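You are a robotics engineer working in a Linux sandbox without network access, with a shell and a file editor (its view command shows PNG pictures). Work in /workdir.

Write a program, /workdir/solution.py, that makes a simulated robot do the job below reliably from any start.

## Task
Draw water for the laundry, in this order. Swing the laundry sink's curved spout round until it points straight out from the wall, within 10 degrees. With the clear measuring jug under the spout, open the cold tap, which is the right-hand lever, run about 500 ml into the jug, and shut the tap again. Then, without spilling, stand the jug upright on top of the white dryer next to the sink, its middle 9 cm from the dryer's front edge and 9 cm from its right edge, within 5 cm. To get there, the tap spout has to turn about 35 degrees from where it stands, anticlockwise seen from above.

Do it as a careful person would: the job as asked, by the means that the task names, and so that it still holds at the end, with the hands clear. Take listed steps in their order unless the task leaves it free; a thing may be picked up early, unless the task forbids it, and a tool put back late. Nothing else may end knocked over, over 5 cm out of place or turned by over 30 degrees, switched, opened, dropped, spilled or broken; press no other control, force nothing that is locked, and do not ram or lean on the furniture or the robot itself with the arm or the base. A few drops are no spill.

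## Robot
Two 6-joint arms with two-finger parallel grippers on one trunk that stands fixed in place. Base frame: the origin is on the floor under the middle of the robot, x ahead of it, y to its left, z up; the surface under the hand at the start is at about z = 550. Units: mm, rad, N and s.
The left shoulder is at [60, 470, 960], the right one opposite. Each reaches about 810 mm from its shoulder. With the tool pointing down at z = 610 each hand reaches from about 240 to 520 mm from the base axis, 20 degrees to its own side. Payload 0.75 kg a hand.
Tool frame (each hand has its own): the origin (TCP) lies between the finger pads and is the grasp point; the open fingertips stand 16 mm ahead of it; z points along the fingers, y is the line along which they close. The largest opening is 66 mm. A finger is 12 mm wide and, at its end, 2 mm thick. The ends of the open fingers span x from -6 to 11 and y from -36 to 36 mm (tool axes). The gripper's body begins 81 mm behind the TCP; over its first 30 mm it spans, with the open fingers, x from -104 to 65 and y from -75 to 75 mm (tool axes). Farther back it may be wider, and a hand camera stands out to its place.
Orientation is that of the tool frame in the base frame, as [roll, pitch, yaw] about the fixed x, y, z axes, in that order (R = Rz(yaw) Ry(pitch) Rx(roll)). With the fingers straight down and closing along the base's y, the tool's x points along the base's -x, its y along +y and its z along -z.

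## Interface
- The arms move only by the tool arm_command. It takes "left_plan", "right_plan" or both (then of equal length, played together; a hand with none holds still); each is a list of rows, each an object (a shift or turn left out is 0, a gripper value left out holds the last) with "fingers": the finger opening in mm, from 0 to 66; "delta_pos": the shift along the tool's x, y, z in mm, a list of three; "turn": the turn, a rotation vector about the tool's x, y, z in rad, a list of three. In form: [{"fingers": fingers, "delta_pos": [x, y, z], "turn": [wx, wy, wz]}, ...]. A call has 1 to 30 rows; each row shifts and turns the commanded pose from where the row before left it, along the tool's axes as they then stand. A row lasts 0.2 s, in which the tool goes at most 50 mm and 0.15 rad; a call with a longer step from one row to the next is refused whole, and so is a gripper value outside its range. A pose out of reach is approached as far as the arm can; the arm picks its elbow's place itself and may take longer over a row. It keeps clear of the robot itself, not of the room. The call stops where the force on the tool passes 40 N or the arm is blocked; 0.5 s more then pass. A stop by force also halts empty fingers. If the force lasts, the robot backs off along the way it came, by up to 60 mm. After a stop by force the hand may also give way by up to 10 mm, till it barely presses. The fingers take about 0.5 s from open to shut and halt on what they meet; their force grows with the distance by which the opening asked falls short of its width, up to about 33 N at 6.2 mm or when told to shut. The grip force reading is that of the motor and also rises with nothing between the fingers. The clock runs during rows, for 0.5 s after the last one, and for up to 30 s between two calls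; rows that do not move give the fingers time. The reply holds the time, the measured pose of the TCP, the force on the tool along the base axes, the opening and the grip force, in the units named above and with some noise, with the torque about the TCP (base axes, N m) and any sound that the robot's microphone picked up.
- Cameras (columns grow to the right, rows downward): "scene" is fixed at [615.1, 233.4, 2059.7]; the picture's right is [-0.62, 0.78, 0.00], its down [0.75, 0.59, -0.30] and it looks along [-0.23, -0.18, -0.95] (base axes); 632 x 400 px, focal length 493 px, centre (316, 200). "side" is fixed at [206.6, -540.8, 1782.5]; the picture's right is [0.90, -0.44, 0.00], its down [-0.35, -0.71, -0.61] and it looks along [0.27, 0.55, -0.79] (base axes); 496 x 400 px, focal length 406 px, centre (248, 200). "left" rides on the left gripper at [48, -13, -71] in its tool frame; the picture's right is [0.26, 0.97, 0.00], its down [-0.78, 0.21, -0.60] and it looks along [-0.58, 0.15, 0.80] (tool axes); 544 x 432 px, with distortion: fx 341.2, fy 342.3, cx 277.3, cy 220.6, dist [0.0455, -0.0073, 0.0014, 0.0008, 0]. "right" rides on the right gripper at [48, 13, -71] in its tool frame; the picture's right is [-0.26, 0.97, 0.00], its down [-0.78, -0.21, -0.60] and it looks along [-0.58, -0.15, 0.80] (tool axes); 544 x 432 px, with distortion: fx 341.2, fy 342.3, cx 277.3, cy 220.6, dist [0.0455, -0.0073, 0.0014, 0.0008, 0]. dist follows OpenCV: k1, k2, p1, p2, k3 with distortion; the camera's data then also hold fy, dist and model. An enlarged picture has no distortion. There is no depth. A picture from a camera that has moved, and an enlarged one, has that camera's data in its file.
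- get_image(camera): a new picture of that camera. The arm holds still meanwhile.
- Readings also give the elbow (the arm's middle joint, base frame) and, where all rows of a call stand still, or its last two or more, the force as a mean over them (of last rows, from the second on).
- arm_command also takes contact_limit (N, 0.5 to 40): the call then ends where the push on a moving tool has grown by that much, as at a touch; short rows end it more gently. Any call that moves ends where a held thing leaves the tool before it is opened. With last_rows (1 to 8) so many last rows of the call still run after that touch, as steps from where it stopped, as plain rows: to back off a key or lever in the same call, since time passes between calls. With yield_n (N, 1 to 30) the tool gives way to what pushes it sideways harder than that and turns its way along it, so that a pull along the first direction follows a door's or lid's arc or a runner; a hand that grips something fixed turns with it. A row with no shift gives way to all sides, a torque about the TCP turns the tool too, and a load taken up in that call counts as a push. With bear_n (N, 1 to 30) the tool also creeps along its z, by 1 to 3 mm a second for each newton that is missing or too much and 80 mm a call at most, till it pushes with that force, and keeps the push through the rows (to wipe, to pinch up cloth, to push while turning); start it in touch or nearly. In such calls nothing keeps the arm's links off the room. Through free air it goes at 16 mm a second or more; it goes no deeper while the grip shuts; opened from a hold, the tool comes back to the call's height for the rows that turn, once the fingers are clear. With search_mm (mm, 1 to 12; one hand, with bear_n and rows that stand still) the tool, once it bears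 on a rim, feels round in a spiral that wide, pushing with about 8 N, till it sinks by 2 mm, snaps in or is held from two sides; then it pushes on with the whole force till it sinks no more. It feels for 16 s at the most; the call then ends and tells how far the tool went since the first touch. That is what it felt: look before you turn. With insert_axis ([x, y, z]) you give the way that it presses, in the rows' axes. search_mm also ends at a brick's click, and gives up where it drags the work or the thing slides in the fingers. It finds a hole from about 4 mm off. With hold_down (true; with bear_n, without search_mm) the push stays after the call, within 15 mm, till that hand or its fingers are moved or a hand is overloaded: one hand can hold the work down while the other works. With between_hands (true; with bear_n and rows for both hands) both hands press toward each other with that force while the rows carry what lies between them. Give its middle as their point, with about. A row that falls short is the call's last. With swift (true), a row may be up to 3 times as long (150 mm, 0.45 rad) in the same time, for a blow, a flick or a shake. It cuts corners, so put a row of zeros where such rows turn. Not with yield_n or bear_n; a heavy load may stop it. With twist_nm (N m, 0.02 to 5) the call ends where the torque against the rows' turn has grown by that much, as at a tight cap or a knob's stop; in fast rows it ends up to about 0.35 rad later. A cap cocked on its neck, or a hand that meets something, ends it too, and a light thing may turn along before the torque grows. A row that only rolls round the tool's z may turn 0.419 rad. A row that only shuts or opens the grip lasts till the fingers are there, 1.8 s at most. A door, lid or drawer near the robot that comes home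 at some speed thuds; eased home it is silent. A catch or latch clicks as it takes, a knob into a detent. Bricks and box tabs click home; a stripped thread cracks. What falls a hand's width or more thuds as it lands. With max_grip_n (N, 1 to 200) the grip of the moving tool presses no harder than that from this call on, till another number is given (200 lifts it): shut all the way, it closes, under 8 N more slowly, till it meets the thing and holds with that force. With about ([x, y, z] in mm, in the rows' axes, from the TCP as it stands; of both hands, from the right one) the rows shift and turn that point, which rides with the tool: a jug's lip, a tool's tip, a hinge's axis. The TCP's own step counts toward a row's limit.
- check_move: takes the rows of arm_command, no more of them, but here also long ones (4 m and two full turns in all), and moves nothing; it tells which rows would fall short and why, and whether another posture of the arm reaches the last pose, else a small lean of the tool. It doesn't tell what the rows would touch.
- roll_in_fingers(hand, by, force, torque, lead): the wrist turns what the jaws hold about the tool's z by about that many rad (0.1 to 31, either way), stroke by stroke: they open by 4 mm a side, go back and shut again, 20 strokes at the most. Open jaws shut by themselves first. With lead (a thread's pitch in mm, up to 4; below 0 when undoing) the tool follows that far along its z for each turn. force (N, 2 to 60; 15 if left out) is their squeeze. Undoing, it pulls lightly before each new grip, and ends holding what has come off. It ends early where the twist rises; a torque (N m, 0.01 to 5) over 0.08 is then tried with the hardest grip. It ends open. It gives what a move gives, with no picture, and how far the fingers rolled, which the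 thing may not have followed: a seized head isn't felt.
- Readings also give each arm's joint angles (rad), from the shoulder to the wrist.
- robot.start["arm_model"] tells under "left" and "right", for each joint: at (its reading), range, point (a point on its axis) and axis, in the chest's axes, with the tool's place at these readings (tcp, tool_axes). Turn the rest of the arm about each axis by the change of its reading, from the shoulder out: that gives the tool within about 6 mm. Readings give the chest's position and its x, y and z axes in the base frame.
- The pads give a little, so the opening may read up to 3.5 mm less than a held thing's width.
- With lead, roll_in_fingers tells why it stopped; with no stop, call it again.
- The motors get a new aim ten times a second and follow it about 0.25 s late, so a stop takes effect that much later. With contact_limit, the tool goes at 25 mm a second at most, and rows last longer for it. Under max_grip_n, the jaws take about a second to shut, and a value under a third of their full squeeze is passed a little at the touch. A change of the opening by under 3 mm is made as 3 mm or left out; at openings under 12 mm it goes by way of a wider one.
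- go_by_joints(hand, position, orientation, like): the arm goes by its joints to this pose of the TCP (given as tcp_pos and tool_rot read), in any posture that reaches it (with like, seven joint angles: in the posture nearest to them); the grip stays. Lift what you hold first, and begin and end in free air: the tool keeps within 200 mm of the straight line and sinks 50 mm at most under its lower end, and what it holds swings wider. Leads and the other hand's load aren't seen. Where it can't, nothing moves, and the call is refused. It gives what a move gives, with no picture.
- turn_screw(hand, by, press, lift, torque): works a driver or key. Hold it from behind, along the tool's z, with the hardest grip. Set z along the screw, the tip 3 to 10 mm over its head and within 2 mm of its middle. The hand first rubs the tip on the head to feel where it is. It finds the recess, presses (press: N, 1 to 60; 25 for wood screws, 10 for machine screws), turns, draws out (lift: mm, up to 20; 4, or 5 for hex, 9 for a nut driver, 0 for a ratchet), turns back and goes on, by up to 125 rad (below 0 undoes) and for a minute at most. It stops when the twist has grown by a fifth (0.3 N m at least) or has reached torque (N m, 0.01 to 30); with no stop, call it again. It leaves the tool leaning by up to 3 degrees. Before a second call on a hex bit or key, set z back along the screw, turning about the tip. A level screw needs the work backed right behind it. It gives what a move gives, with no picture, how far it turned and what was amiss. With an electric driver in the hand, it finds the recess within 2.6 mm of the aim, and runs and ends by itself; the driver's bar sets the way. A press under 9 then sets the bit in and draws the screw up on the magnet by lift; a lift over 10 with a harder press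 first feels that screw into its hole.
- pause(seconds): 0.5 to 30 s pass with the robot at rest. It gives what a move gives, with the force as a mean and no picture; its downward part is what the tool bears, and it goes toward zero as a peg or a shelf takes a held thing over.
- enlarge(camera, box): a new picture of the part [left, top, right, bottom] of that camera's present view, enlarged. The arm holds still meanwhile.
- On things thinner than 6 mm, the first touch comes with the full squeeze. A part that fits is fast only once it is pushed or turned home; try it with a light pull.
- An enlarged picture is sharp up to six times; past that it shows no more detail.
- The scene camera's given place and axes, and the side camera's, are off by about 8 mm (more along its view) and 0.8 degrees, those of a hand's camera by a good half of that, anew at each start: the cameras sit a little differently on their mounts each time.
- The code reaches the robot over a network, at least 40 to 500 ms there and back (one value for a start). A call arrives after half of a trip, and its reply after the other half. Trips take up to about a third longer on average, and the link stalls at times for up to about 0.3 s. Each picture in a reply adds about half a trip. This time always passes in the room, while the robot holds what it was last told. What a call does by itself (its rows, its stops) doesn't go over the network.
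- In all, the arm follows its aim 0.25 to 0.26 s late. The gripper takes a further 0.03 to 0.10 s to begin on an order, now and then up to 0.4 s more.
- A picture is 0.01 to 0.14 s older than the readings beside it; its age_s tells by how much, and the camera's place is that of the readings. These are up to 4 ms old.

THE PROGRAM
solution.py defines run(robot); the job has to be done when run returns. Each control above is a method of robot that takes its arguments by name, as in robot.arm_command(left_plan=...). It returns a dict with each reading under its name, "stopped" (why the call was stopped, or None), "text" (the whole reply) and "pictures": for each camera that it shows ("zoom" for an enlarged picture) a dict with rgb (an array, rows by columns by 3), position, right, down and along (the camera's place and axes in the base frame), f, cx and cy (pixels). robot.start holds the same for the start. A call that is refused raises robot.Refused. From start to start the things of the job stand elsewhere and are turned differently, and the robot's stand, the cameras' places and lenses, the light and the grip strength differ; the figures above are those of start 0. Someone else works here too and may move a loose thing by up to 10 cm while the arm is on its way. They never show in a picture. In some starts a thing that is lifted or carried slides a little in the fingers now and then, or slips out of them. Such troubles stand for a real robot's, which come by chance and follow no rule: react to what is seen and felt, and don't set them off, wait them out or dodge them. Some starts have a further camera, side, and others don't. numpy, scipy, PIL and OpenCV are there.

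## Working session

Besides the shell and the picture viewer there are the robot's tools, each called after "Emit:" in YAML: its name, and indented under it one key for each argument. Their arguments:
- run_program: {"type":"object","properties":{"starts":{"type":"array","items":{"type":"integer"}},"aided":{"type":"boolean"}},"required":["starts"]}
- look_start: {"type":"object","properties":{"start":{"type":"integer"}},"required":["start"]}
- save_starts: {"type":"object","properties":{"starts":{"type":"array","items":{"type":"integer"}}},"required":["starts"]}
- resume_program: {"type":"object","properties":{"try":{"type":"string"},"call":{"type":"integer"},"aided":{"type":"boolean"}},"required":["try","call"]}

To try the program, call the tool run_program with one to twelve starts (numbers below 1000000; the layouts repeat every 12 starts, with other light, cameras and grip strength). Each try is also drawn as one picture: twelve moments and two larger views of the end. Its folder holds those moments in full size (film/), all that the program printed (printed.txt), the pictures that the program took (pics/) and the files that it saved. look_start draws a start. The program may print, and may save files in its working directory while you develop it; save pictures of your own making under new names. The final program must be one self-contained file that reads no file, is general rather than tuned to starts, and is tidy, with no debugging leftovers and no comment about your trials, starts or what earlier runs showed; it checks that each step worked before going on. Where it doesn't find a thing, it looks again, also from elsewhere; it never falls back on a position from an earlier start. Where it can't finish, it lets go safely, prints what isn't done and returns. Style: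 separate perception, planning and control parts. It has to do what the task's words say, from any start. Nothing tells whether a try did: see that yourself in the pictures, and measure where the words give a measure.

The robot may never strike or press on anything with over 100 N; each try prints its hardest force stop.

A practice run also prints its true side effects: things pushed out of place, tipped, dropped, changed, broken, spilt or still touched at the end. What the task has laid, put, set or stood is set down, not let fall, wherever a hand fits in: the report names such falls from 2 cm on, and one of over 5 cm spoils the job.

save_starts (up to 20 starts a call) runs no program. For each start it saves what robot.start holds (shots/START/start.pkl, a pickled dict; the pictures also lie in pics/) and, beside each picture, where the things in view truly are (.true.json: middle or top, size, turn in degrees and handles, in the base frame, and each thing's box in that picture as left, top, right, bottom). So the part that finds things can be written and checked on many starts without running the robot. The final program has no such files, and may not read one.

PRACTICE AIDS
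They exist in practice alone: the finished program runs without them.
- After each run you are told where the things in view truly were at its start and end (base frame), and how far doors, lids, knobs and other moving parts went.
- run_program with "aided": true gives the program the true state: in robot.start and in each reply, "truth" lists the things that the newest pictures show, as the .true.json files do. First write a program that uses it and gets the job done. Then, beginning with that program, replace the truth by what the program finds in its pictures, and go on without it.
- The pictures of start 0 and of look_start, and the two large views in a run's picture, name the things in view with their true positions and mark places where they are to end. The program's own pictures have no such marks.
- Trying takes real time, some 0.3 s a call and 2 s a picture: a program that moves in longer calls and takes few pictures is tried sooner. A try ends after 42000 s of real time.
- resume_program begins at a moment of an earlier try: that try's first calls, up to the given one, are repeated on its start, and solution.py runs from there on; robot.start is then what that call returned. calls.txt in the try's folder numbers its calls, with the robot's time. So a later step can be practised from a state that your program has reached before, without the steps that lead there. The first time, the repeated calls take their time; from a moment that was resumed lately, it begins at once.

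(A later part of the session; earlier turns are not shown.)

```bash
cd /workdir && sed -n 1,420p solution.py
```

```text
"""Draw half a litre of cold water into the measuring jug and stand the jug on the dryer.

Lengths are in mm, angles in rad, and places in the robot's base frame unless said otherwise.
"""

from contextlib import contextmanager, suppress

import cv2
import numpy as np
from numpy import radians
from scipy.spatial.transform import Rotation
from scipy.stats import theilslopes

VOLUME = 500.0              # ml
SPOT_FROM_EDGES = 90.0      # of the jug's middle, from the dryer's front and right edges


# --------------------------------------------------------------------------------------
# Geometry
# --------------------------------------------------------------------------------------

UP = np.array([0.0, 0.0, 1.0])
FINGERTIP = 16.0            # ahead of the TCP


class Failure(Exception):
    """A step of the job that cannot be finished."""


def unit(vector):
    vector = np.asarray(vector, float)
    return vector / np.linalg.norm(vector, axis=-1, keepdims=True)


def wrap(angle):
    return (angle + np.pi) % (2 * np.pi) - np.pi


def rot_x(angle):
    c, s = np.cos(angle), np.sin(angle)
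    return np.array([[1, 0, 0], [0, c, -s], [0, s, c]])


def rot_y(angle):
    c, s = np.cos(angle), np.sin(angle)
    return np.array([[c, 0, s], [0, 1, 0], [-s, 0, c]])


def rot_z(angle):
    c, s = np.cos(angle), np.sin(angle)
    return np.array([[c, -s, 0], [s, c, 0], [0, 0, 1]])


def from_rotvec(vector):
    return Rotation.from_rotvec(vector).as_matrix()


def to_rotvec(matrix):
    return Rotation.from_matrix(matrix).as_rotvec()


def tool_axes(heading, tilt, roll=0.0):
    """Fingers leaning by `tilt` from straight down toward `heading`."""
    return rot_z(heading) @ rot_y(np.pi - tilt) @ rot_z(roll)


def bearing(vector):
    return np.arctan2(vector[1], vector[0])


class Frame:
    """An upright frame: a place and a turn about the vertical."""

    def __init__(self, x, y, yaw=0.0, z=0.0):
        self.origin = np.array([x, y, z], float)
        self.yaw = float(wrap(yaw))
        self.axes = rot_z(yaw)

    def to_base(self, points):
        return np.asarray(points, float) @ self.axes.T + self.origin

    def to_local(self, points):
        return (np.asarray(points, float) - self.origin) @ self.axes

    def is_near(self, other, distance, turn):
        return (np.linalg.norm(self.origin - other.origin) < distance
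                and abs(wrap(self.yaw - other.yaw)) < turn)

    def vector(self):
        return np.array([self.origin[0], self.origin[1], self.yaw])


class Chain:
    """Kinematics of one arm: waist, shoulder and elbow, then a roll-pitch-roll wrist."""

    JOINTS = [0, 1, 3, 4, 5, 6]

    def __init__(self, start, hand):
        model = start["arm_model"][hand]
        at = np.array(model["at"])[self.JOINTS]
        points = np.array(model["point"])[self.JOINTS]
        self.sense = np.sign(model["axis"][0][2])
        self.limits = np.array(model["range"])[self.JOINTS]
        self.shoulder = points[1] + start["chest position"]
        self.upper = (points[2] - points[1]) @ rot_z(self.sense * at[0]) @ rot_y(at[1])
        self.forearm = np.linalg.norm(points[4] - points[2])
        self.hand = np.linalg.norm(model["tcp"] - points[4])

    def links(self, q):
        """Elbow, wrist, TCP, the tool's axes and the six joint axes."""
        waist = rot_z(self.sense * q[0])
        fore = waist @ rot_y(q[1] + q[2])
        rolled = fore @ rot_z(self.sense * q[3])
        axes = rolled @ rot_y(q[4]) @ rot_z(self.sense * q[5])
        elbow = self.shoulder + waist @ rot_y(q[1]) @ self.upper
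        wrist = elbow + self.forearm * fore[:, 2]
        joint_axes = np.array([self.sense * UP, waist[:, 1], waist[:, 1],
                               self.sense * fore[:, 2], rolled[:, 1], self.sense * axes[:, 2]])
        return elbow, wrist, wrist + self.hand * axes[:, 2], axes, joint_axes

    def pose(self, q):
        return self.links(q)[2:4]

    def jacobian(self, q, point):
        """Shift of a point that rides on the tool, and the tool's turn, per joint."""
        elbow, wrist, _, _, joint_axes = self.links(q)
        pivots = np.array([self.shoulder, self.shoulder, elbow, wrist, wrist, wrist])
        return np.vstack([np.cross(joint_axes, point - pivots).T, joint_axes.T])

    def stretch(self, position, axes):
        """Distance from the shoulder to the wrist."""
        return np.linalg.norm(position - self.hand * axes[:, 2] - self.shoulder)

    def solve(self, position, axes, near=None, sides=(1, -1)):
        """Elbow-up joints for a pose; None if it is out of reach.

        Of the `sides` to which the wrist may bend, the one that is nearest to `near` is taken.
        """
        reach = position - self.hand * axes[:, 2] - self.shoulder
        span, upper = np.linalg.norm(reach), np.linalg.norm(self.upper)
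        cosine = (span ** 2 - upper ** 2 - self.forearm ** 2) / (2 * upper * self.forearm)
        if abs(cosine) >= 1:
            return None
        bend = np.arccos(cosine)
        lean = np.arccos(reach[2] / span) - np.arctan2(self.forearm * np.sin(bend),
                                                       upper + self.forearm * cosine)
        crank = np.arctan2(self.upper[0], self.upper[2])
        wrist = (rot_z(bearing(reach)) @ rot_y(lean + bend)).T @ axes
        near = np.zeros(6) if near is None else near
        options = []
        for side in sides:
            pitch = side * np.arccos(np.clip(wrist[2, 2], -1, 1))
            roll = bearing(side * wrist[:, 2]) if abs(pitch) > 1e-3 else self.sense * near[3]
            twist = bearing(((rot_z(roll) @ rot_y(pitch)).T @ wrist)[:, 0])
            q = np.array([bearing(reach), lean - crank, bend + crank, roll, pitch, twist])
            q[[0, 3, 5]] *= self.sense
            if np.all((q > self.limits[:, 0] + 0.04) & (q < self.limits[:, 1] - 0.04)):
                options.append(q)
        return min(options, key=lambda q: np.abs(q - near)[3:].sum(), default=None)


# --------------------------------------------------------------------------------------
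# Perception: matching outlines to pictures
# --------------------------------------------------------------------------------------

class Outline:
    """Points on edges, with their tangents.

    `light` is 1 where the picture is brighter to the left of the tangent, -1 where it is
    darker there, and 0 where it may be either, or a thin line.
    """

    def __init__(self, points, tangents, light=0):
        self.points = np.asarray(points, float)
        self.tangents = np.asarray(tangents, float)
        self.light = np.zeros(len(self.points)) + light

    @classmethod
    def path(cls, corners, spacing, light=0):
        corners = np.asarray(corners, float)
        steps = np.diff(corners, axis=0)
        run = np.r_[0, np.cumsum(np.linalg.norm(steps, axis=1))]
        count = max(1, round(run[-1] / spacing))
        at = (np.arange(count) + 0.5) * run[-1] / count
        points = np.column_stack([np.interp(at, run, axis) for axis in corners.T])
        return cls(points, unit(steps[np.searchsorted(run, at) - 1]), light)

    def __add__(self, other):
        return Outline(np.vstack([self.points, other.points]),
                       np.vstack([self.tangents, other.tangents]),
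                       np.r_[self.light, other.light])

    def only(self, keep):
        return Outline(self.points[keep], self.tangents[keep], self.light[keep])

    def placed(self, origin, axes):
        return Outline(self.points @ axes.T + origin, self.tangents @ axes.T, self.light)


def arc(x, y, z, radius, first=0.0, last=2 * np.pi, count=49):
    angles = np.linspace(first, last, count)
    return np.column_stack([x + radius * np.cos(angles), y + radius * np.sin(angles),
                            np.full(count, z)])


def tube(corners, eye, spacing, half_width, half_depth, light=0):
    """The two sides of a bent tube as an eye sees them; its width lies along y."""
    core = Outline.path(corners, spacing)
    across = unit(np.cross(core.tangents, core.points - eye))
    deep = unit(np.cross(core.tangents, [0, 1, 0]))
    wide = np.cross(deep, core.tangents)
    a, b = (half * np.sum(across * axis, axis=1, keepdims=True)
            for half, axis in ((half_width, wide), (half_depth, deep)))
    side = (half_width * a * wide + half_depth * b * deep) / np.hypot(a, b)
    return (Outline(core.points + side, core.tangents, light)
            + Outline(core.points - side, core.tangents, -light))


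class View:
    """A picture, freed of distortion, with its camera's pose and its edges."""

    def __init__(self, picture):
        self.position = np.array(picture["position"], float)
        left, _, right = np.linalg.svd(
            np.column_stack([picture["right"], picture["down"], picture["along"]]))
        self.axes = left @ right
        self.focal = np.array([picture["f"], picture.get("fy", picture["f"])])
        self.centre = np.array([picture["cx"], picture["cy"]]) - 0.5
        self.rgb = np.asarray(picture["rgb"])
        self.size = np.array(self.rgb.shape[1::-1])
        if "dist" in picture:
            lens = np.diag(np.r_[self.focal, 1])
            lens[:2, 2] = self.centre
            maps = cv2.initUndistortRectifyMap(lens, np.array(picture["dist"], float), None, lens,
                                               tuple(self.size.tolist()), cv2.CV_32FC1)
            self.rgb = cv2.remap(self.rgb, *maps, cv2.INTER_CUBIC, borderMode=cv2.BORDER_REPLICATE)
        self.grey = np.log(self.rgb.astype(np.float32).mean(axis=2) + 30)
        self.free = np.ones(self.grey.shape, np.float32)
        self.match = 0.0
        self._edges = {}

    def edges(self, blur=0.0):
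        """Per pixel: the way the brightness rises, and the lie of fine lines as a double angle.

        Both level off at 1, so that the faint edges of clear plastic count as much as bold ones.
        """
        if 0.0 not in self._edges:
            sharp = smooth(self.grey, 0.9)
            rise_y, rise_x = np.gradient(sharp)
            rise = np.dstack([rise_x, rise_y]) / (np.hypot(rise_x, rise_y) + 0.02)[..., None]
            dy, dx = np.gradient(sharp - smooth(self.grey, 2.5))
            xx, yy, xy = (smooth(product, 1.3) for product in (dx * dx, dy * dy, dx * dy))
            grain = np.percentile(xx + yy, 35) + 2e-8
            lines = np.dstack([xx - yy, 2 * xy]) / (xx + yy + 5 * grain)[..., None]
            self._edges[0.0] = np.dstack([rise, lines]) * self.free[..., None]
        if blur not in self._edges:
            self._edges[blur] = smooth(self._edges[0.0], blur)
        return self._edges[blur]

    def tint(self):
        """Per pixel: green over red, which water raises."""
        red, green, _ = np.moveaxis(np.log(smooth(self.rgb.astype(np.float32), 1.2) + 4), 2, 0)
        return green - red

    def move(self, error):
        self.position = self.position + error[:3]
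        self.axes = from_rotvec(error[3:]) @ self.axes

    def hide(self, corners):
        """Leave out what a convex shape in the room covers."""
        hull = cv2.convexHull(np.round(self.project(corners)).astype(np.int32))
        self.free = cv2.fillPoly(self.free.copy(), [hull], 0)
        self._edges = {}
        return self

    def project(self, points):
        local = (np.asarray(points, float) - self.position) @ self.axes
        return self.centre + self.focal * local[..., :2] / np.maximum(local[..., 2:], 1.0)

    def shows(self, points):
        return sample(self.free, self.project(points)) > 0.5

    def trace(self, points, tangents):
        """Pixels of edge points, and the direction to their left in the picture."""
        pixels = self.project(points)
        ahead = self.project(points + tangents) - pixels
        return pixels, unit(ahead[..., ::-1] * [1, -1] + 1e-9)

    def evidence(self, pixels, normals, light=0, blur=0.0):
        """How well an edge shows at these pixels, from -1 to 1."""
        field = sample(self.edges(blur), pixels)
        x, y = normals[..., 0], normals[..., 1]
        return np.where(light, light * (field[..., 0] * x + field[..., 1] * y),
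                        field[..., 2] * (x * x - y * y) + field[..., 3] * 2 * x * y)

    def score(self, outline, blur=0.0):
        pixels, normals = self.trace(outline.points, outline.tangents)
        return self.evidence(pixels, normals, outline.light, blur).mean()


def smooth(image, sigma):
    return cv2.GaussianBlur(image, (0, 0), sigma)


def sample(image, pixels):
    """Values between the pixels; zero outside the picture."""
    spots = np.clip(pixels, -9, 9999).astype(np.float32)
    rows = spots.reshape(-1, spots.shape[-2] if spots.ndim > 1 else 1, 2)
    values = cv2.remap(image, rows, None, cv2.INTER_LINEAR)
    return values.reshape(spots.shape[:-1] + image.shape[2:])


def grid(*axes):
    return np.stack(np.meshgrid(*axes, indexing="ij"), axis=-1).reshape(-1, len(axes))


def span(half, step):
    return np.arange(-(half // step), half // step + 1) * step


def scan(view, outline, origins, axes, blur):
    """Mean evidence for an outline at each of many placements."""
    scores = []
    for first in range(0, len(origins), 1000):
        turned = np.swapaxes(axes[first:first + 1000], 1, 2)
        points = outline.points @ turned + origins[first:first + 1000, None]
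        scores.append(view.evidence(*view.trace(points, outline.tangents @ turned),
                                    blur=blur).mean(axis=1))
    return np.concatenate(scores)


def refine(model, start, mean, covariance, reaches=(5, 4, 3, 2, 2)):
    """Draw outlines onto the nearest edges, under a Gaussian prior on their parameters.

    `model(parameters, guess)` lists pairs of view and outline, where `guess` settles which
    points are in sight. Returns the parameters, their covariance and the mean evidence.
    """
    best, prior = np.array(start, float), np.linalg.inv(covariance)
    nudges = np.diag(np.sqrt(np.diag(covariance)) * 1e-3)
    for reach in reaches:
        shifts = np.arange(-reach, reach + 0.01, 0.25)
        slopes, gaps, trust, shown = [], [], [], []
        nudged = [model(best + nudge, best) for nudge in nudges]
        for index, (view, outline) in enumerate(model(best, best)):
            if not len(outline.points):
                continue
            pixels, normals = view.trace(outline.points, outline.tangents)
            profile = view.evidence(pixels[:, None] + shifts[:, None] * normals[:, None],
                                    normals[:, None], outline.light[:, None])
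            peak = (profile - 0.1 * (shifts / reach) ** 2).argmax(axis=1)
            strength = profile[np.arange(len(peak)), peak]
            moved = [pairs[index][1].points for pairs in nudged]
            slopes.append(np.sum((view.project(moved) - pixels) * normals, axis=2).T)
            gaps.append(shifts[peak])
            trust.append(np.clip(strength - 0.1, 0, 0.5) * (np.abs(shifts[peak]) < reach))
            shown.append(profile[:, np.abs(shifts) <= 1].max(axis=1))
        if not gaps:
            return best, covariance, 0.0
        slopes = np.vstack(slopes) / np.diag(nudges)
        gaps, trust, step = np.concatenate(gaps), np.concatenate(trust), np.zeros(len(best))
        for _ in range(4):
            weights = trust / (1 + ((gaps - slopes @ step) / (0.4 * reach)) ** 2) ** 2
            information = slopes.T * weights @ slopes + prior
            step = np.linalg.solve(information, slopes.T * weights @ gaps + prior @ (mean - best))
        best = best + step
    shown = np.concatenate(shown)
    return best, np.linalg.inv(information), shown.sum() / (len(shown) + 8)


# --------------------------------------------------------------------------------------
# Perception: the things of the job
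# --------------------------------------------------------------------------------------

class Sink(Frame):
    """The sink, as a frame under the tap's pivot with x toward the wall."""

    FLOOR, RIM = 551.0, 860.0
    FRONT, BACK, SIDE, WALL = -545.0, -54.7, 280.4, 8.5     # outside of the rim, its width
    FLOOR_FRONT, FLOOR_BACK, FLOOR_SIDE = -505.0, -87.0, 255.0
    LEDGE_BACK, LEDGE_SIDE = 52.0, 277.6
    DRAIN = np.array([-269.0, 0.0, 552.0])
    MIDDLE = np.array([-254.0, 35.0, FLOOR])                # there is room here to right a jug
    SPOUT_REACH, SPOUT_KNEE, OUTLET = 190.0, 1114.0, 1061.0
    LEVER_HUB, LEVER_LENGTH = 910.0, 87.0

    @classmethod
    def outline(cls):
        def rim(inset):
            corners = [(cls.BACK - 38, cls.SIDE - 38), (cls.FRONT + 38, cls.SIDE - 38),
                       (cls.FRONT + 38, 38 - cls.SIDE), (cls.BACK - 38, 38 - cls.SIDE)]
            return np.vstack([arc(x, y, cls.RIM, 38 - inset, i * np.pi / 2, (i + 1) * np.pi / 2, 7)
                              for i, (x, y) in enumerate(corners)])

        inner = rim(cls.WALL)
        ledge = [[x, y * cls.LEDGE_SIDE, cls.RIM] for x, y in
                 ((-42, -1), (cls.LEDGE_BACK, -1), (cls.LEDGE_BACK, 1), (-42, 1))]
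        return (Outline.path(rim(0), 16, 1) + Outline.path(np.vstack([inner, inner[0]]), 16, -1)
                + Outline.path(ledge, 16, 1) + Outline.path(arc(*cls.DRAIN, 30.2), 6, -1)
                + Outline.path(arc(*cls.DRAIN, 20.4), 8, 1))

    def in_sight(self, eye, points):
        """Which points the sink's own walls do not hide from an eye."""
        eye, points = self.to_local(eye), self.to_local(points)
        low = points[:, 2] < self.RIM - 20
        if eye[2] < self.RIM + 20:
            return low
        share = (self.RIM - points[:, 2:]) / (eye[2] - points[:, 2:])
        x, y, _ = (points + share * (eye - points)).T
        return ~low | ((x > self.FRONT + self.WALL) & (x < self.BACK)
                       & (np.abs(y) < self.SIDE - self.WALL))

    def landmarks(self, eye):
        outline = self.outline().placed(self.origin, self.axes)
        return outline.only(self.in_sight(eye, outline.points))

    def drain_disc(self):
        return self.to_base(arc(*self.DRAIN, 47))

    def clearance(self, points):
        """The least gap between points and the sink's inner walls."""
```

```bash
cd /workdir && sed -n 420,860p solution.py
```

```text
        """The least gap between points and the sink's inner walls."""
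        x, y, z = self.to_local(points).T
        front, back, side = (np.interp(z, [self.FLOOR, self.RIM], limits) for limits in (
            (self.FLOOR_FRONT, self.FRONT + self.WALL), (self.FLOOR_BACK, self.BACK - self.WALL),
            (self.FLOOR_SIDE, self.SIDE - self.WALL)))
        return np.min([x - front, back - x, side - np.abs(y)])

    def spout_point(self, angle, height):
        """On the line through the outlet; the angle is 0 when the spout points straight out."""
        return self.to_base(rot_z(angle) @ [-self.SPOUT_REACH, 0, height])

    def spout_angle_at(self, point):
        return bearing(-self.to_local(point))

    def spout_outline(self, eye, angle):
        bend = self.SPOUT_REACH / 2
        arch = arc(-bend, self.SPOUT_KNEE, 0, bend, 0.6, np.pi, 20)[:, [0, 2, 1]]
        axes = self.axes @ rot_z(angle)
        return tube(np.vstack([arch, [-self.SPOUT_REACH, 0, self.OUTLET]]),
                    (eye - self.origin) @ axes, 8, 10.5, 10.5).placed(self.origin, axes)

    def lever_point(self, angle, radius):
        """On the cold lever, which is shut at angle 0 and opens away from the wall."""
        return self.to_base([-radius * np.sin(angle), -60.7 - 0.184 * radius,
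                             self.LEVER_HUB + radius * np.cos(angle)])

    def lever_angle_at(self, point):
        x, _, z = self.to_local(point)
        return np.arctan2(-x, z - self.LEVER_HUB)

    def lever_outline(self, eye, angle):
        ends = [self.lever_point(angle, radius) for radius in (25, self.LEVER_LENGTH - 2)]
        return tube(ends, eye, 3, 5, 5)


def find_angle(view, outline_at, angles, blur):
    """The angle at which a turning part shows best, and how well."""
    scores = [view.score(outline_at(view.position, angle), blur) for angle in angles]
    return angles[np.argmax(scores)], max(scores)


def find_upright(view, outline, xs, ys, yaws, blur):
    """The places of a grid where an outline shows best, the best first."""
    places = grid(xs, ys, yaws)
    scores = scan(view, outline, places * [1, 1, 0], from_rotvec(places * [0, 0, 1]), blur)
    return places[np.argsort(-scores)]


def find_sink(picture):
    """The sink in the picture of a fixed camera, with the quality of the match."""
    view, outline = View(picture), Sink.outline()
    sparse = outline.only(np.arange(len(outline.points)) % 2 == 0)
    rough = find_upright(view, sparse, 800 + span(160, 10), -250 + span(250, 10),
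                         span(radians(16), radians(2)), 2.0)[0]

    def model(place, guess):
        frame, guessed = Sink(*place), Sink(*guess)
        points = guessed.to_base(outline.points)
        keep = view.shows(points) & guessed.in_sight(view.position, points)
        return [(view, outline.only(keep).placed(frame.origin, frame.axes))]

    place, _, match = refine(model, rough, rough, np.diag([15, 15, radians(2)]) ** 2)
    return Sink(*place), match


class Jug(Frame):
    """The jug, as a frame in the middle of its base with x toward its handle."""

    HEIGHT, TOP_RADIUS, FOOT_RADIUS, WALL, BOTTOM = 145.5, 59.7, 50.0, 2.5, 4.0
    LIP, LIP_WIDTH = 12.0, 0.31
    HANDLE = np.array([[62, 0, 134], [84, 0, 134], [92, 0, 130], [96, 0, 121], [94, 0, 36]])
    SCALE = np.array([5.5, 22.5, 38.1, 53.7, 68.4, 82.5, 96.2, 109.7, 122.5])
    VOLUMES = 125.0 * np.arange(len(SCALE))     # ml at these marks
    FAR_EDGE = np.array([-FOOT_RADIUS, 0, 0])   # of its foot, as seen from the handle
    MIDDLE = 13.5                               # from the axis, if the handle counts too

    @classmethod
    def at(cls, point, yaw):
        return cls(point[0], point[1], yaw, point[2])

    def raised(self, height):
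        return self.at(self.origin + height * UP, self.yaw)

    @classmethod
    def radius(cls, height):
        return cls.FOOT_RADIUS + (cls.TOP_RADIUS - cls.FOOT_RADIUS) * height / cls.HEIGHT

    @staticmethod
    def weight(volume):
        return 1.3 + 0.00981 * volume

    @classmethod
    def body(cls, eye, lip=0.0):
        rim = arc(0, 0, cls.HEIGHT, cls.TOP_RADIUS, count=97)
        bulge = lip * np.exp(-(np.linspace(-np.pi, np.pi, 97) / cls.LIP_WIDTH) ** 2)
        rim[:, :2] *= 1 + bulge[:, None] / cls.TOP_RADIUS
        outline = Outline.path(rim, 6) + Outline.path(arc(0, 0, cls.BOTTOM, cls.FOOT_RADIUS), 9)
        half = np.arccos(min(cls.radius(eye[2]) / np.hypot(*eye[:2]), 1.0))
        for angle in bearing(eye) + np.array([half, -half]):
            ends = np.array([[cls.radius(height), 0, height] for height in (10.0, 130.0)])
            outline += Outline.path(ends @ rot_z(angle).T, 8)
        return outline

    @classmethod
    def from_handle(cls, eye):
        """What an eye close behind the handle sees."""
        root = arc(0, 0, 0, 1, count=25)[:, [2, 0, 1]] * [0, 11, 4.3] + [58.5, 0, 132]
        return (cls.body(eye, cls.LIP) + Outline.path(root, 2.5)
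                + tube(cls.HANDLE[-2:] - [1, 0, 0], eye, 5, 11.3, 4.5))

    def outline(self, eye):
        eye = self.to_local(eye)
        outline = self.body(eye, self.LIP) + tube(self.HANDLE, eye, 6, 12, 4.5)
        for index, height in enumerate(self.SCALE[1:]):
            ends = radians([-111, -94 if index % 2 else -102])
            outline += Outline.path(arc(0, 0, height, self.radius(height), *ends, 4), 4)
        return outline.placed(self.origin, self.axes)


def fit_jug(views, jug, reaches=(7, 5, 4, 3, 2)):
    """Refine a jug's place; returns it with the match in the parts that are in sight."""
    height = jug.origin[2]

    def model(place, guess):
        return [(view, Jug(*place, height).outline(view.position).only(
            view.shows(Jug(*guess, height).outline(view.position).points))) for view in views]

    place, _, match = refine(model, jug.vector(), jug.vector(),
                             np.diag([6, 6, radians(8)]) ** 2, reaches)
    return Jug(*place, height), match


def jug_score(views, jug, blur):
    return np.mean([view.score(jug.outline(view.position), blur) for view in views])


def find_jug(views, middle, half):
    """The upright jug within `half` of a point of the surface it stands on, and its score."""
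    places = middle + grid(span(half, 3.0), span(half, 3.0), [0.0])
    scores = np.zeros(len(places))
    blurs = [1.5 * view.focal[0] / np.linalg.norm(middle - view.position) for view in views]
    for view, blur in zip(views, blurs):
        eye = view.position - middle
        body = Jug.body(np.array([np.hypot(*eye[:2]), 0, eye[2]]))
        facing = np.outer(bearing((view.position - places).T), UP)
        scores += scan(view, body, places, from_rotvec(facing), blur)
    found = []
    for _ in range(3):
        x, y, z = place = places[scores.argmax()]
        scores[np.linalg.norm(places - place, axis=1) < 12] = -np.inf
        turned = [Jug(x, y, yaw, z) for yaw in radians(np.arange(0, 360, 4))]
        jug = max(turned, key=lambda jug: jug_score(views, jug, np.mean(blurs)))
        found.append(fit_jug(views, jug)[0])
    return max(((jug, jug_score(views, jug, 0.0)) for jug in found), key=lambda pair: pair[1])


def water_in(view, jug):
    """Millilitres in the jug, from the blue-green disc of the water's surface; 0 if none shows."""
    heights, tint = np.arange(Jug.BOTTOM, Jug.HEIGHT - 5, 0.5), view.tint()

    def round_edge(margin):
        rings = [arc(0, 0, height, Jug.radius(height) - Jug.WALL + margin) for height in heights]
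        return sample(tint, view.project(jug.to_base(rings)))

    contrast = np.clip(round_edge(-3) - round_edge(3), -0.05, 0.05).mean(axis=1)
    if contrast.max() < 0.015:
        return 0.0
    return np.interp(heights[contrast.argmax()], Jug.SCALE, Jug.VOLUMES)


class Seat:
    """How the hand sits on the jug: across its handle, with the fingertips propped on its wall.

    `tilt` is the angle between the fingers and the jug's axis, `height` that of the fingertips,
    and `gap` how far they have come off the wall. The rest is the jug's small play between them.
    """

    TILT, HEIGHT = radians(34), 61.0        # steep enough to stay firm if the handle slides a bit
    PLAY = np.array([radians(3), 3.0, 2.0, 2.0, radians(1.5), radians(2)])
    BAR = Outline.path(Jug.HANDLE, 2).points
    hangs = False

    def __init__(self, tilt=TILT, height=HEIGHT, gap=0.0, side=0.0, roll=0.0, yaw=0.0):
        self.tilt, self.height, self.gap = tilt, height, gap
        axes = rot_z(yaw) @ rot_x(roll) @ tool_axes(np.pi, tilt)
        tips = np.array([Jug.radius(height) - 1 + gap, side, height])
        self.hold = tips - FINGERTIP * axes[:, 2], axes

    def jug_pose(self, tool):
        axes = tool[1] @ self.hold[1].T
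        return tool[0] - axes @ self.hold[0], axes

    def opening(self):
        """What the fingers read: they flare, so the nearer their tips the handle is, the more."""
        across, _, along = ((self.BAR - self.hold[0]) @ self.hold[1]).T
        depth = FINGERTIP - along
        between = (depth > -5) & (across > -7.5 - 0.33 * depth) & (across < 14.5 + 0.19 * depth)
        return 21.3 - 0.19 * depth[between].min(initial=200)

    def is_upright(self):
        """Whether the hand can still carry the jug without much of a lean."""
        return self.tilt < radians(52) and not self.hangs

    def slide(self):
        """How far the jug has moved in the fingers from a fresh grip."""
        return max(80 * (self.tilt - self.TILT), self.height - self.HEIGHT)


class Hang(Seat):
    """The fingertips have only the handle's top corner, about which the jug can turn.

    Here `tilt` is that of the hand: the more level it is, the less the jug can lean.
    """

    LIKELY_OPENING, SURE_OPENING = 14.8, 19.0
    hangs = True

    def __init__(self, tilt=radians(42)):
        super().__init__(tilt, 125.0, 20.0)


def find_seat(view, tool, opening, volume, last):
    """The hand's seat on the jug, from its own camera and from how wide the fingers stand.

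    The jug's foot and the water's edge, which stays level, tell the tilt and the height. It takes
    clear evidence to leave `last`.
    """
    finger = np.array([[-3, -1, 17], [10, -1, 17], [-3, 3, 17], [10, 3, 17],
                       [-26, 2, -55], [24, 2, -55], [-26, 42, -55], [24, 42, -55]])
    for side in (1, -1):
        view.hide((finger + [0, opening / 2, 0]) * [1, side, 1] @ tool[1].T + tool[0])
    origin, axes = last.jug_pose(tool)
    body, tint = Jug.from_handle((view.position - origin) @ axes), view.tint()
    level = np.interp(volume, Jug.VOLUMES, Jug.SCALE)
    facing = bearing(axes[:, 0])
    surface = Outline.path(arc(0, 0, 0, Jug.radius(level) - Jug.WALL, facing + 1.3, facing + 5), 5)
    foot = Outline.path(arc(0, 0, Jug.BOTTOM, Jug.FOOT_RADIUS - Jug.WALL, -1.6, 1.6), 5)

    def water(seat):
        """The border of the tinted part: the near side of the foot, the far side of the surface."""
        origin, axes = Seat(*seat).jug_pose(tool)
        return foot.placed(origin, axes) + surface.placed(origin + level * axes[:, 2], np.eye(3))

    def outline(seat):
        return body.placed(*Seat(*seat).jug_pose(tool)) + water(seat)

    def model(seat, guess):
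        return [(view, outline(seat).only(view.shows(outline(guess).points)))]

    def scores_of(seats, blur):
        origins, axes = map(np.array, zip(*(Seat(*seat).jug_pose(tool) for seat in seats)))
        borders = [water(seat) for seat in seats]
        pixels, inward = view.trace(np.array([border.points for border in borders]),
                                    np.array([border.tangents for border in borders]))
        inside, outside = pixels + 2 * inward, pixels - 6 * inward
        seen = (sample(view.free, inside) > 0.9) & (sample(view.free, outside) > 0.9)
        contrast = np.clip((sample(tint, inside) - sample(tint, outside)) / 0.04, -1, 1)
        edge = (view.evidence(pixels, inward, blur=blur) + 0.5 * contrast * seen).mean(axis=1)
        moved = np.hypot(Jug.FOOT_RADIUS * (seats[:, 0] - last.tilt), seats[:, 1] - last.height)
        unlikely = np.tanh(moved / 14) + (misfit(seats) / 1.5) ** 2
        return scan(view, body, origins, axes, blur) + 0.4 * edge - 0.04 * unlikely

    def misfit(seats):
        return np.abs([Seat(*seat[:2]).opening() - opening for seat in seats])

    seats = grid(radians(np.arange(28, 90, 2.5)), np.arange(55, 126, 2.0))
    seats = seats[misfit(seats) <= misfit(seats).min() + 2]
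    scores, starts = scores_of(seats, 2.5), [[last.tilt, last.height]]
    for _ in range(4):
        starts.append(seats[scores.argmax()])
        scores[np.all(np.abs(seats - starts[-1]) < [radians(6), 6], axis=1)] = -np.inf
    found = np.array([refine(model, start, start, np.diag(Seat.PLAY ** 2), (9, 6, 4, 3, 2))[0]
                      for start in np.pad(starts, ((0, 0), (0, 4)))])
    scores = scores_of(found, 0.0)
    if scores.max() < 0.15 and opening > Hang.LIKELY_OPENING:       # it has swung out of sight
        return Hang()
    return Seat(*found[scores.argmax(), :2])


class Dryer(Frame):
    """The dryer, as a frame in the front right corner of its top."""

    TOP = 850.0
    EDGES = (Outline.path([[0, 420, 0], [0, 10, 0]], 10, 1)
             + Outline.path([[10, 0, 0], [480, 0, 0]], 10, 1))

    def outline(self):
        return self.EDGES.placed(self.origin, self.axes)

    def asked_spot(self):
        return self.to_base([SPOT_FROM_EDGES, SPOT_FROM_EDGES, 0])


def find_dryer(view, sink):
    """The dryer to the left of the sink, with the quality of the match.

    Its front shows many edges side by side; that of the top is the one with none just inside it.
    """
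    xs, ys = Sink.FRONT + span(100, 2.0), Sink.SIDE + 140 + span(110, 2.0)
    corners = sink.to_base(grid(xs, ys, [Dryer.TOP]))
    candidates = []
    for yaw in sink.yaw + span(radians(6), radians(0.5)):
        edges = Dryer(0, 0, yaw).outline()
        shown = view.evidence(*view.trace(edges.points + corners[:, None], edges.tangents),
                              edges.light).reshape(len(xs), len(ys), -1)
        scores = 0.0
        for axis in (0, 1):
            edge = shown[..., np.abs(edges.tangents[:, axis]) < 0.5].mean(axis=2)
            inside = np.max([np.roll(edge, -steps, axis) for steps in range(3, 13)], axis=0)
            scores = scores + (edge - 1.5 * np.maximum(inside, 0)) / 2
        candidates.append((scores.max(), *corners[scores.argmax(), :2], yaw))
    match, *place = max(candidates)
    return Dryer(*place, Dryer.TOP), match


def clutter(view, dryer, spots, radius):
    """For each spot on the dryer, the share of the top round it that shows texture or edges."""
    detail = np.abs(smooth(view.grey, 1.0) - smooth(view.grey, 2.0))
    disc = grid(span(radius, 3.0), span(radius, 3.0), [0.0])
    points = spots[:, None] + disc[np.linalg.norm(disc, axis=1) < radius]
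    inland = dryer.to_local(points)[..., :2].min(axis=2) > 20
    return (inland & (sample(detail, view.project(points)) > 0.012)).mean(axis=1)


# --------------------------------------------------------------------------------------
# Perception: where the cameras and the hands truly are
# --------------------------------------------------------------------------------------

def as_seen(outline, view, error):
    """Move an outline so that the view shows it as a camera that is off by `error` would."""
    return outline.placed(-view.position - error[:3], np.eye(3)).placed(
        view.position, from_rotvec(-error[3:]))


def register(view, outline, covariance):
    """Error of a camera's pose (shift, turn), found from an outline of known place."""
    turn_spread = np.sqrt(np.trace(covariance[3:, 3:]) / 3)
    start = np.zeros(6)
    if turn_spread > radians(0.5):
        rays = outline.placed(-view.position, np.eye(3))
        rays = rays.only(unit(rays.points) @ view.axes[:, 2] > 0.5)
        half = 3.5 * turn_spread
        turns = grid(span(half, radians(0.6)), span(half, radians(0.6)),
                     span(half, radians(1.4))) @ view.axes.T
        if len(rays.points):
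            origins = np.tile(view.position, (len(turns), 1))
            start[3:] = turns[scan(view, rays, origins, from_rotvec(-turns), 2.5).argmax()]

    def model(error, guess):
        return [(view, as_seen(outline, view, error).only(
            view.shows(as_seen(outline, view, guess).points)))]

    return refine(model, start, np.zeros(6), covariance, (7, 6, 4, 3, 3, 2, 2))


def finger_outline():
    """The ends of the open fingers as the hand's camera sees them, in the tool frame."""
    def finger(side):
        upper, lower = np.array([8.5, 33.0 * side, 15.6]), np.array([-1.7, 33.0 * side, 15.6])
        outer = upper + [0, side, 0]
        return (Outline.path([outer + [5.8, 14.0 * side, -30], outer], 2.5, -side)
                + Outline.path([upper, lower], 1.3, -side)
                + Outline.path([lower, lower + [-10.3, 2.7 * side, -30]], 2.5, -side))

    return finger(1) + finger(-1)


def mask_fingers(view):
    """Leave out the dark shapes that reach in from the lower border of a hand's picture."""
    level = np.log(30 + 0.33 * np.percentile(view.rgb.mean(axis=2), 80))
    dark = cv2.morphologyEx((smooth(view.grey, 1.5) < level).astype(np.uint8), cv2.MORPH_OPEN,
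                            np.ones((5, 5), np.uint8))
    labels = cv2.connectedComponents(dark)[1]
    third = view.size[1] // 3
    fingers = np.isin(labels, np.r_[labels[-1], labels[third:, 0], labels[third:, -1]]) & (dark > 0)
    view.free = 1 - cv2.dilate(fingers.astype(np.float32), np.ones((9, 9), np.uint8))


class Eye:
    """A hand's camera. Each look at the sink also teaches it the errors of its arm.

    The errors are a shift of the arm's foot, an offset of each joint and the camera's seat
    on the gripper; a Kalman filter keeps them and hands the first two to the arm.
    """

    SPREAD = np.r_[20, 20, 3,
                   radians([1.2, 0.8, 0.8, 2.2, 1.0, 2.2]),
                   [4.5] * 3, radians([0.3] * 3)]
    PER_PICTURE = np.r_[[1.5] * 3, radians([0.25] * 3)]
    GOOD_MATCH, FAIR_MATCH = 0.45, 0.3      # the latter will do if it brings no surprise

    def __init__(self, robot, arm):
        self.robot, self.arm = robot, arm
        self.errors, self.covariance = np.zeros(15), np.diag(self.SPREAD ** 2)
        self.residue = np.zeros(6)      # what the newest picture showed beyond the filter
        self.view = None

    def _effect(self, view, of_arm=True):
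        """Shift and turn of the camera for each of the errors."""
        effect = np.zeros((6, 15))
        effect[:3, 9:12] = effect[3:, 12:] = self.arm.chain.pose(self.arm.read)[1]
        if of_arm:
            effect[:3, :3] = np.eye(3)
            effect[:, 3:9] = self.arm.chain.jacobian(self.arm.read, view.position)
        return effect

    def _learn(self, effect, expected, error, left):
        gain = self.covariance @ effect.T @ np.linalg.inv(expected)
        self.errors = self.errors + gain @ error
        self.covariance = self.covariance - gain @ (expected - left) @ gain.T
        self.arm.shift, self.arm.offset = self.errors[:3], self.errors[3:9]
        return error - effect @ gain @ error

    def _place(self, view):
        view.move(self._effect(view) @ self.errors + self.residue)
        return view

    def find_fingers(self, picture):
        """Learn the camera's seat from where the open fingers show."""
        view = View(picture)
        position, axes = self.arm.chain.pose(self.arm.read)
        fingers = finger_outline().placed(position, axes)
        shifts = grid(span(13, 1.0), span(13, 1.0), span(13.5, 1.5))
        scores = view.evidence(*view.trace(fingers.points - shifts[:, None], fingers.tangents),
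                               fingers.light, blur=2.5).mean(axis=1)
        effect = self._effect(view, of_arm=False)
        expected = effect @ self.covariance @ effect.T + np.diag((self.PER_PICTURE / 3) ** 2)
        error, left, match = refine(lambda error, _: [(view, as_seen(fingers, view, error))],
                                    np.r_[shifts[scores.argmax()], 0, 0, 0], np.zeros(6),
                                    expected, (8, 6, 4, 3, 2))
        if match > 0.7:
            self._learn(effect, expected, error, left)
        return match > 0.7

    def take(self, picture, landmarks=None):
        """Place a picture truly; `landmarks(eye position)` gives the outline to check it by."""
        view = View(picture)
        mask_fingers(view)
        self.residue, effect = np.zeros(6), self._effect(view)
        self._place(view)
        view.match = 0.0
```

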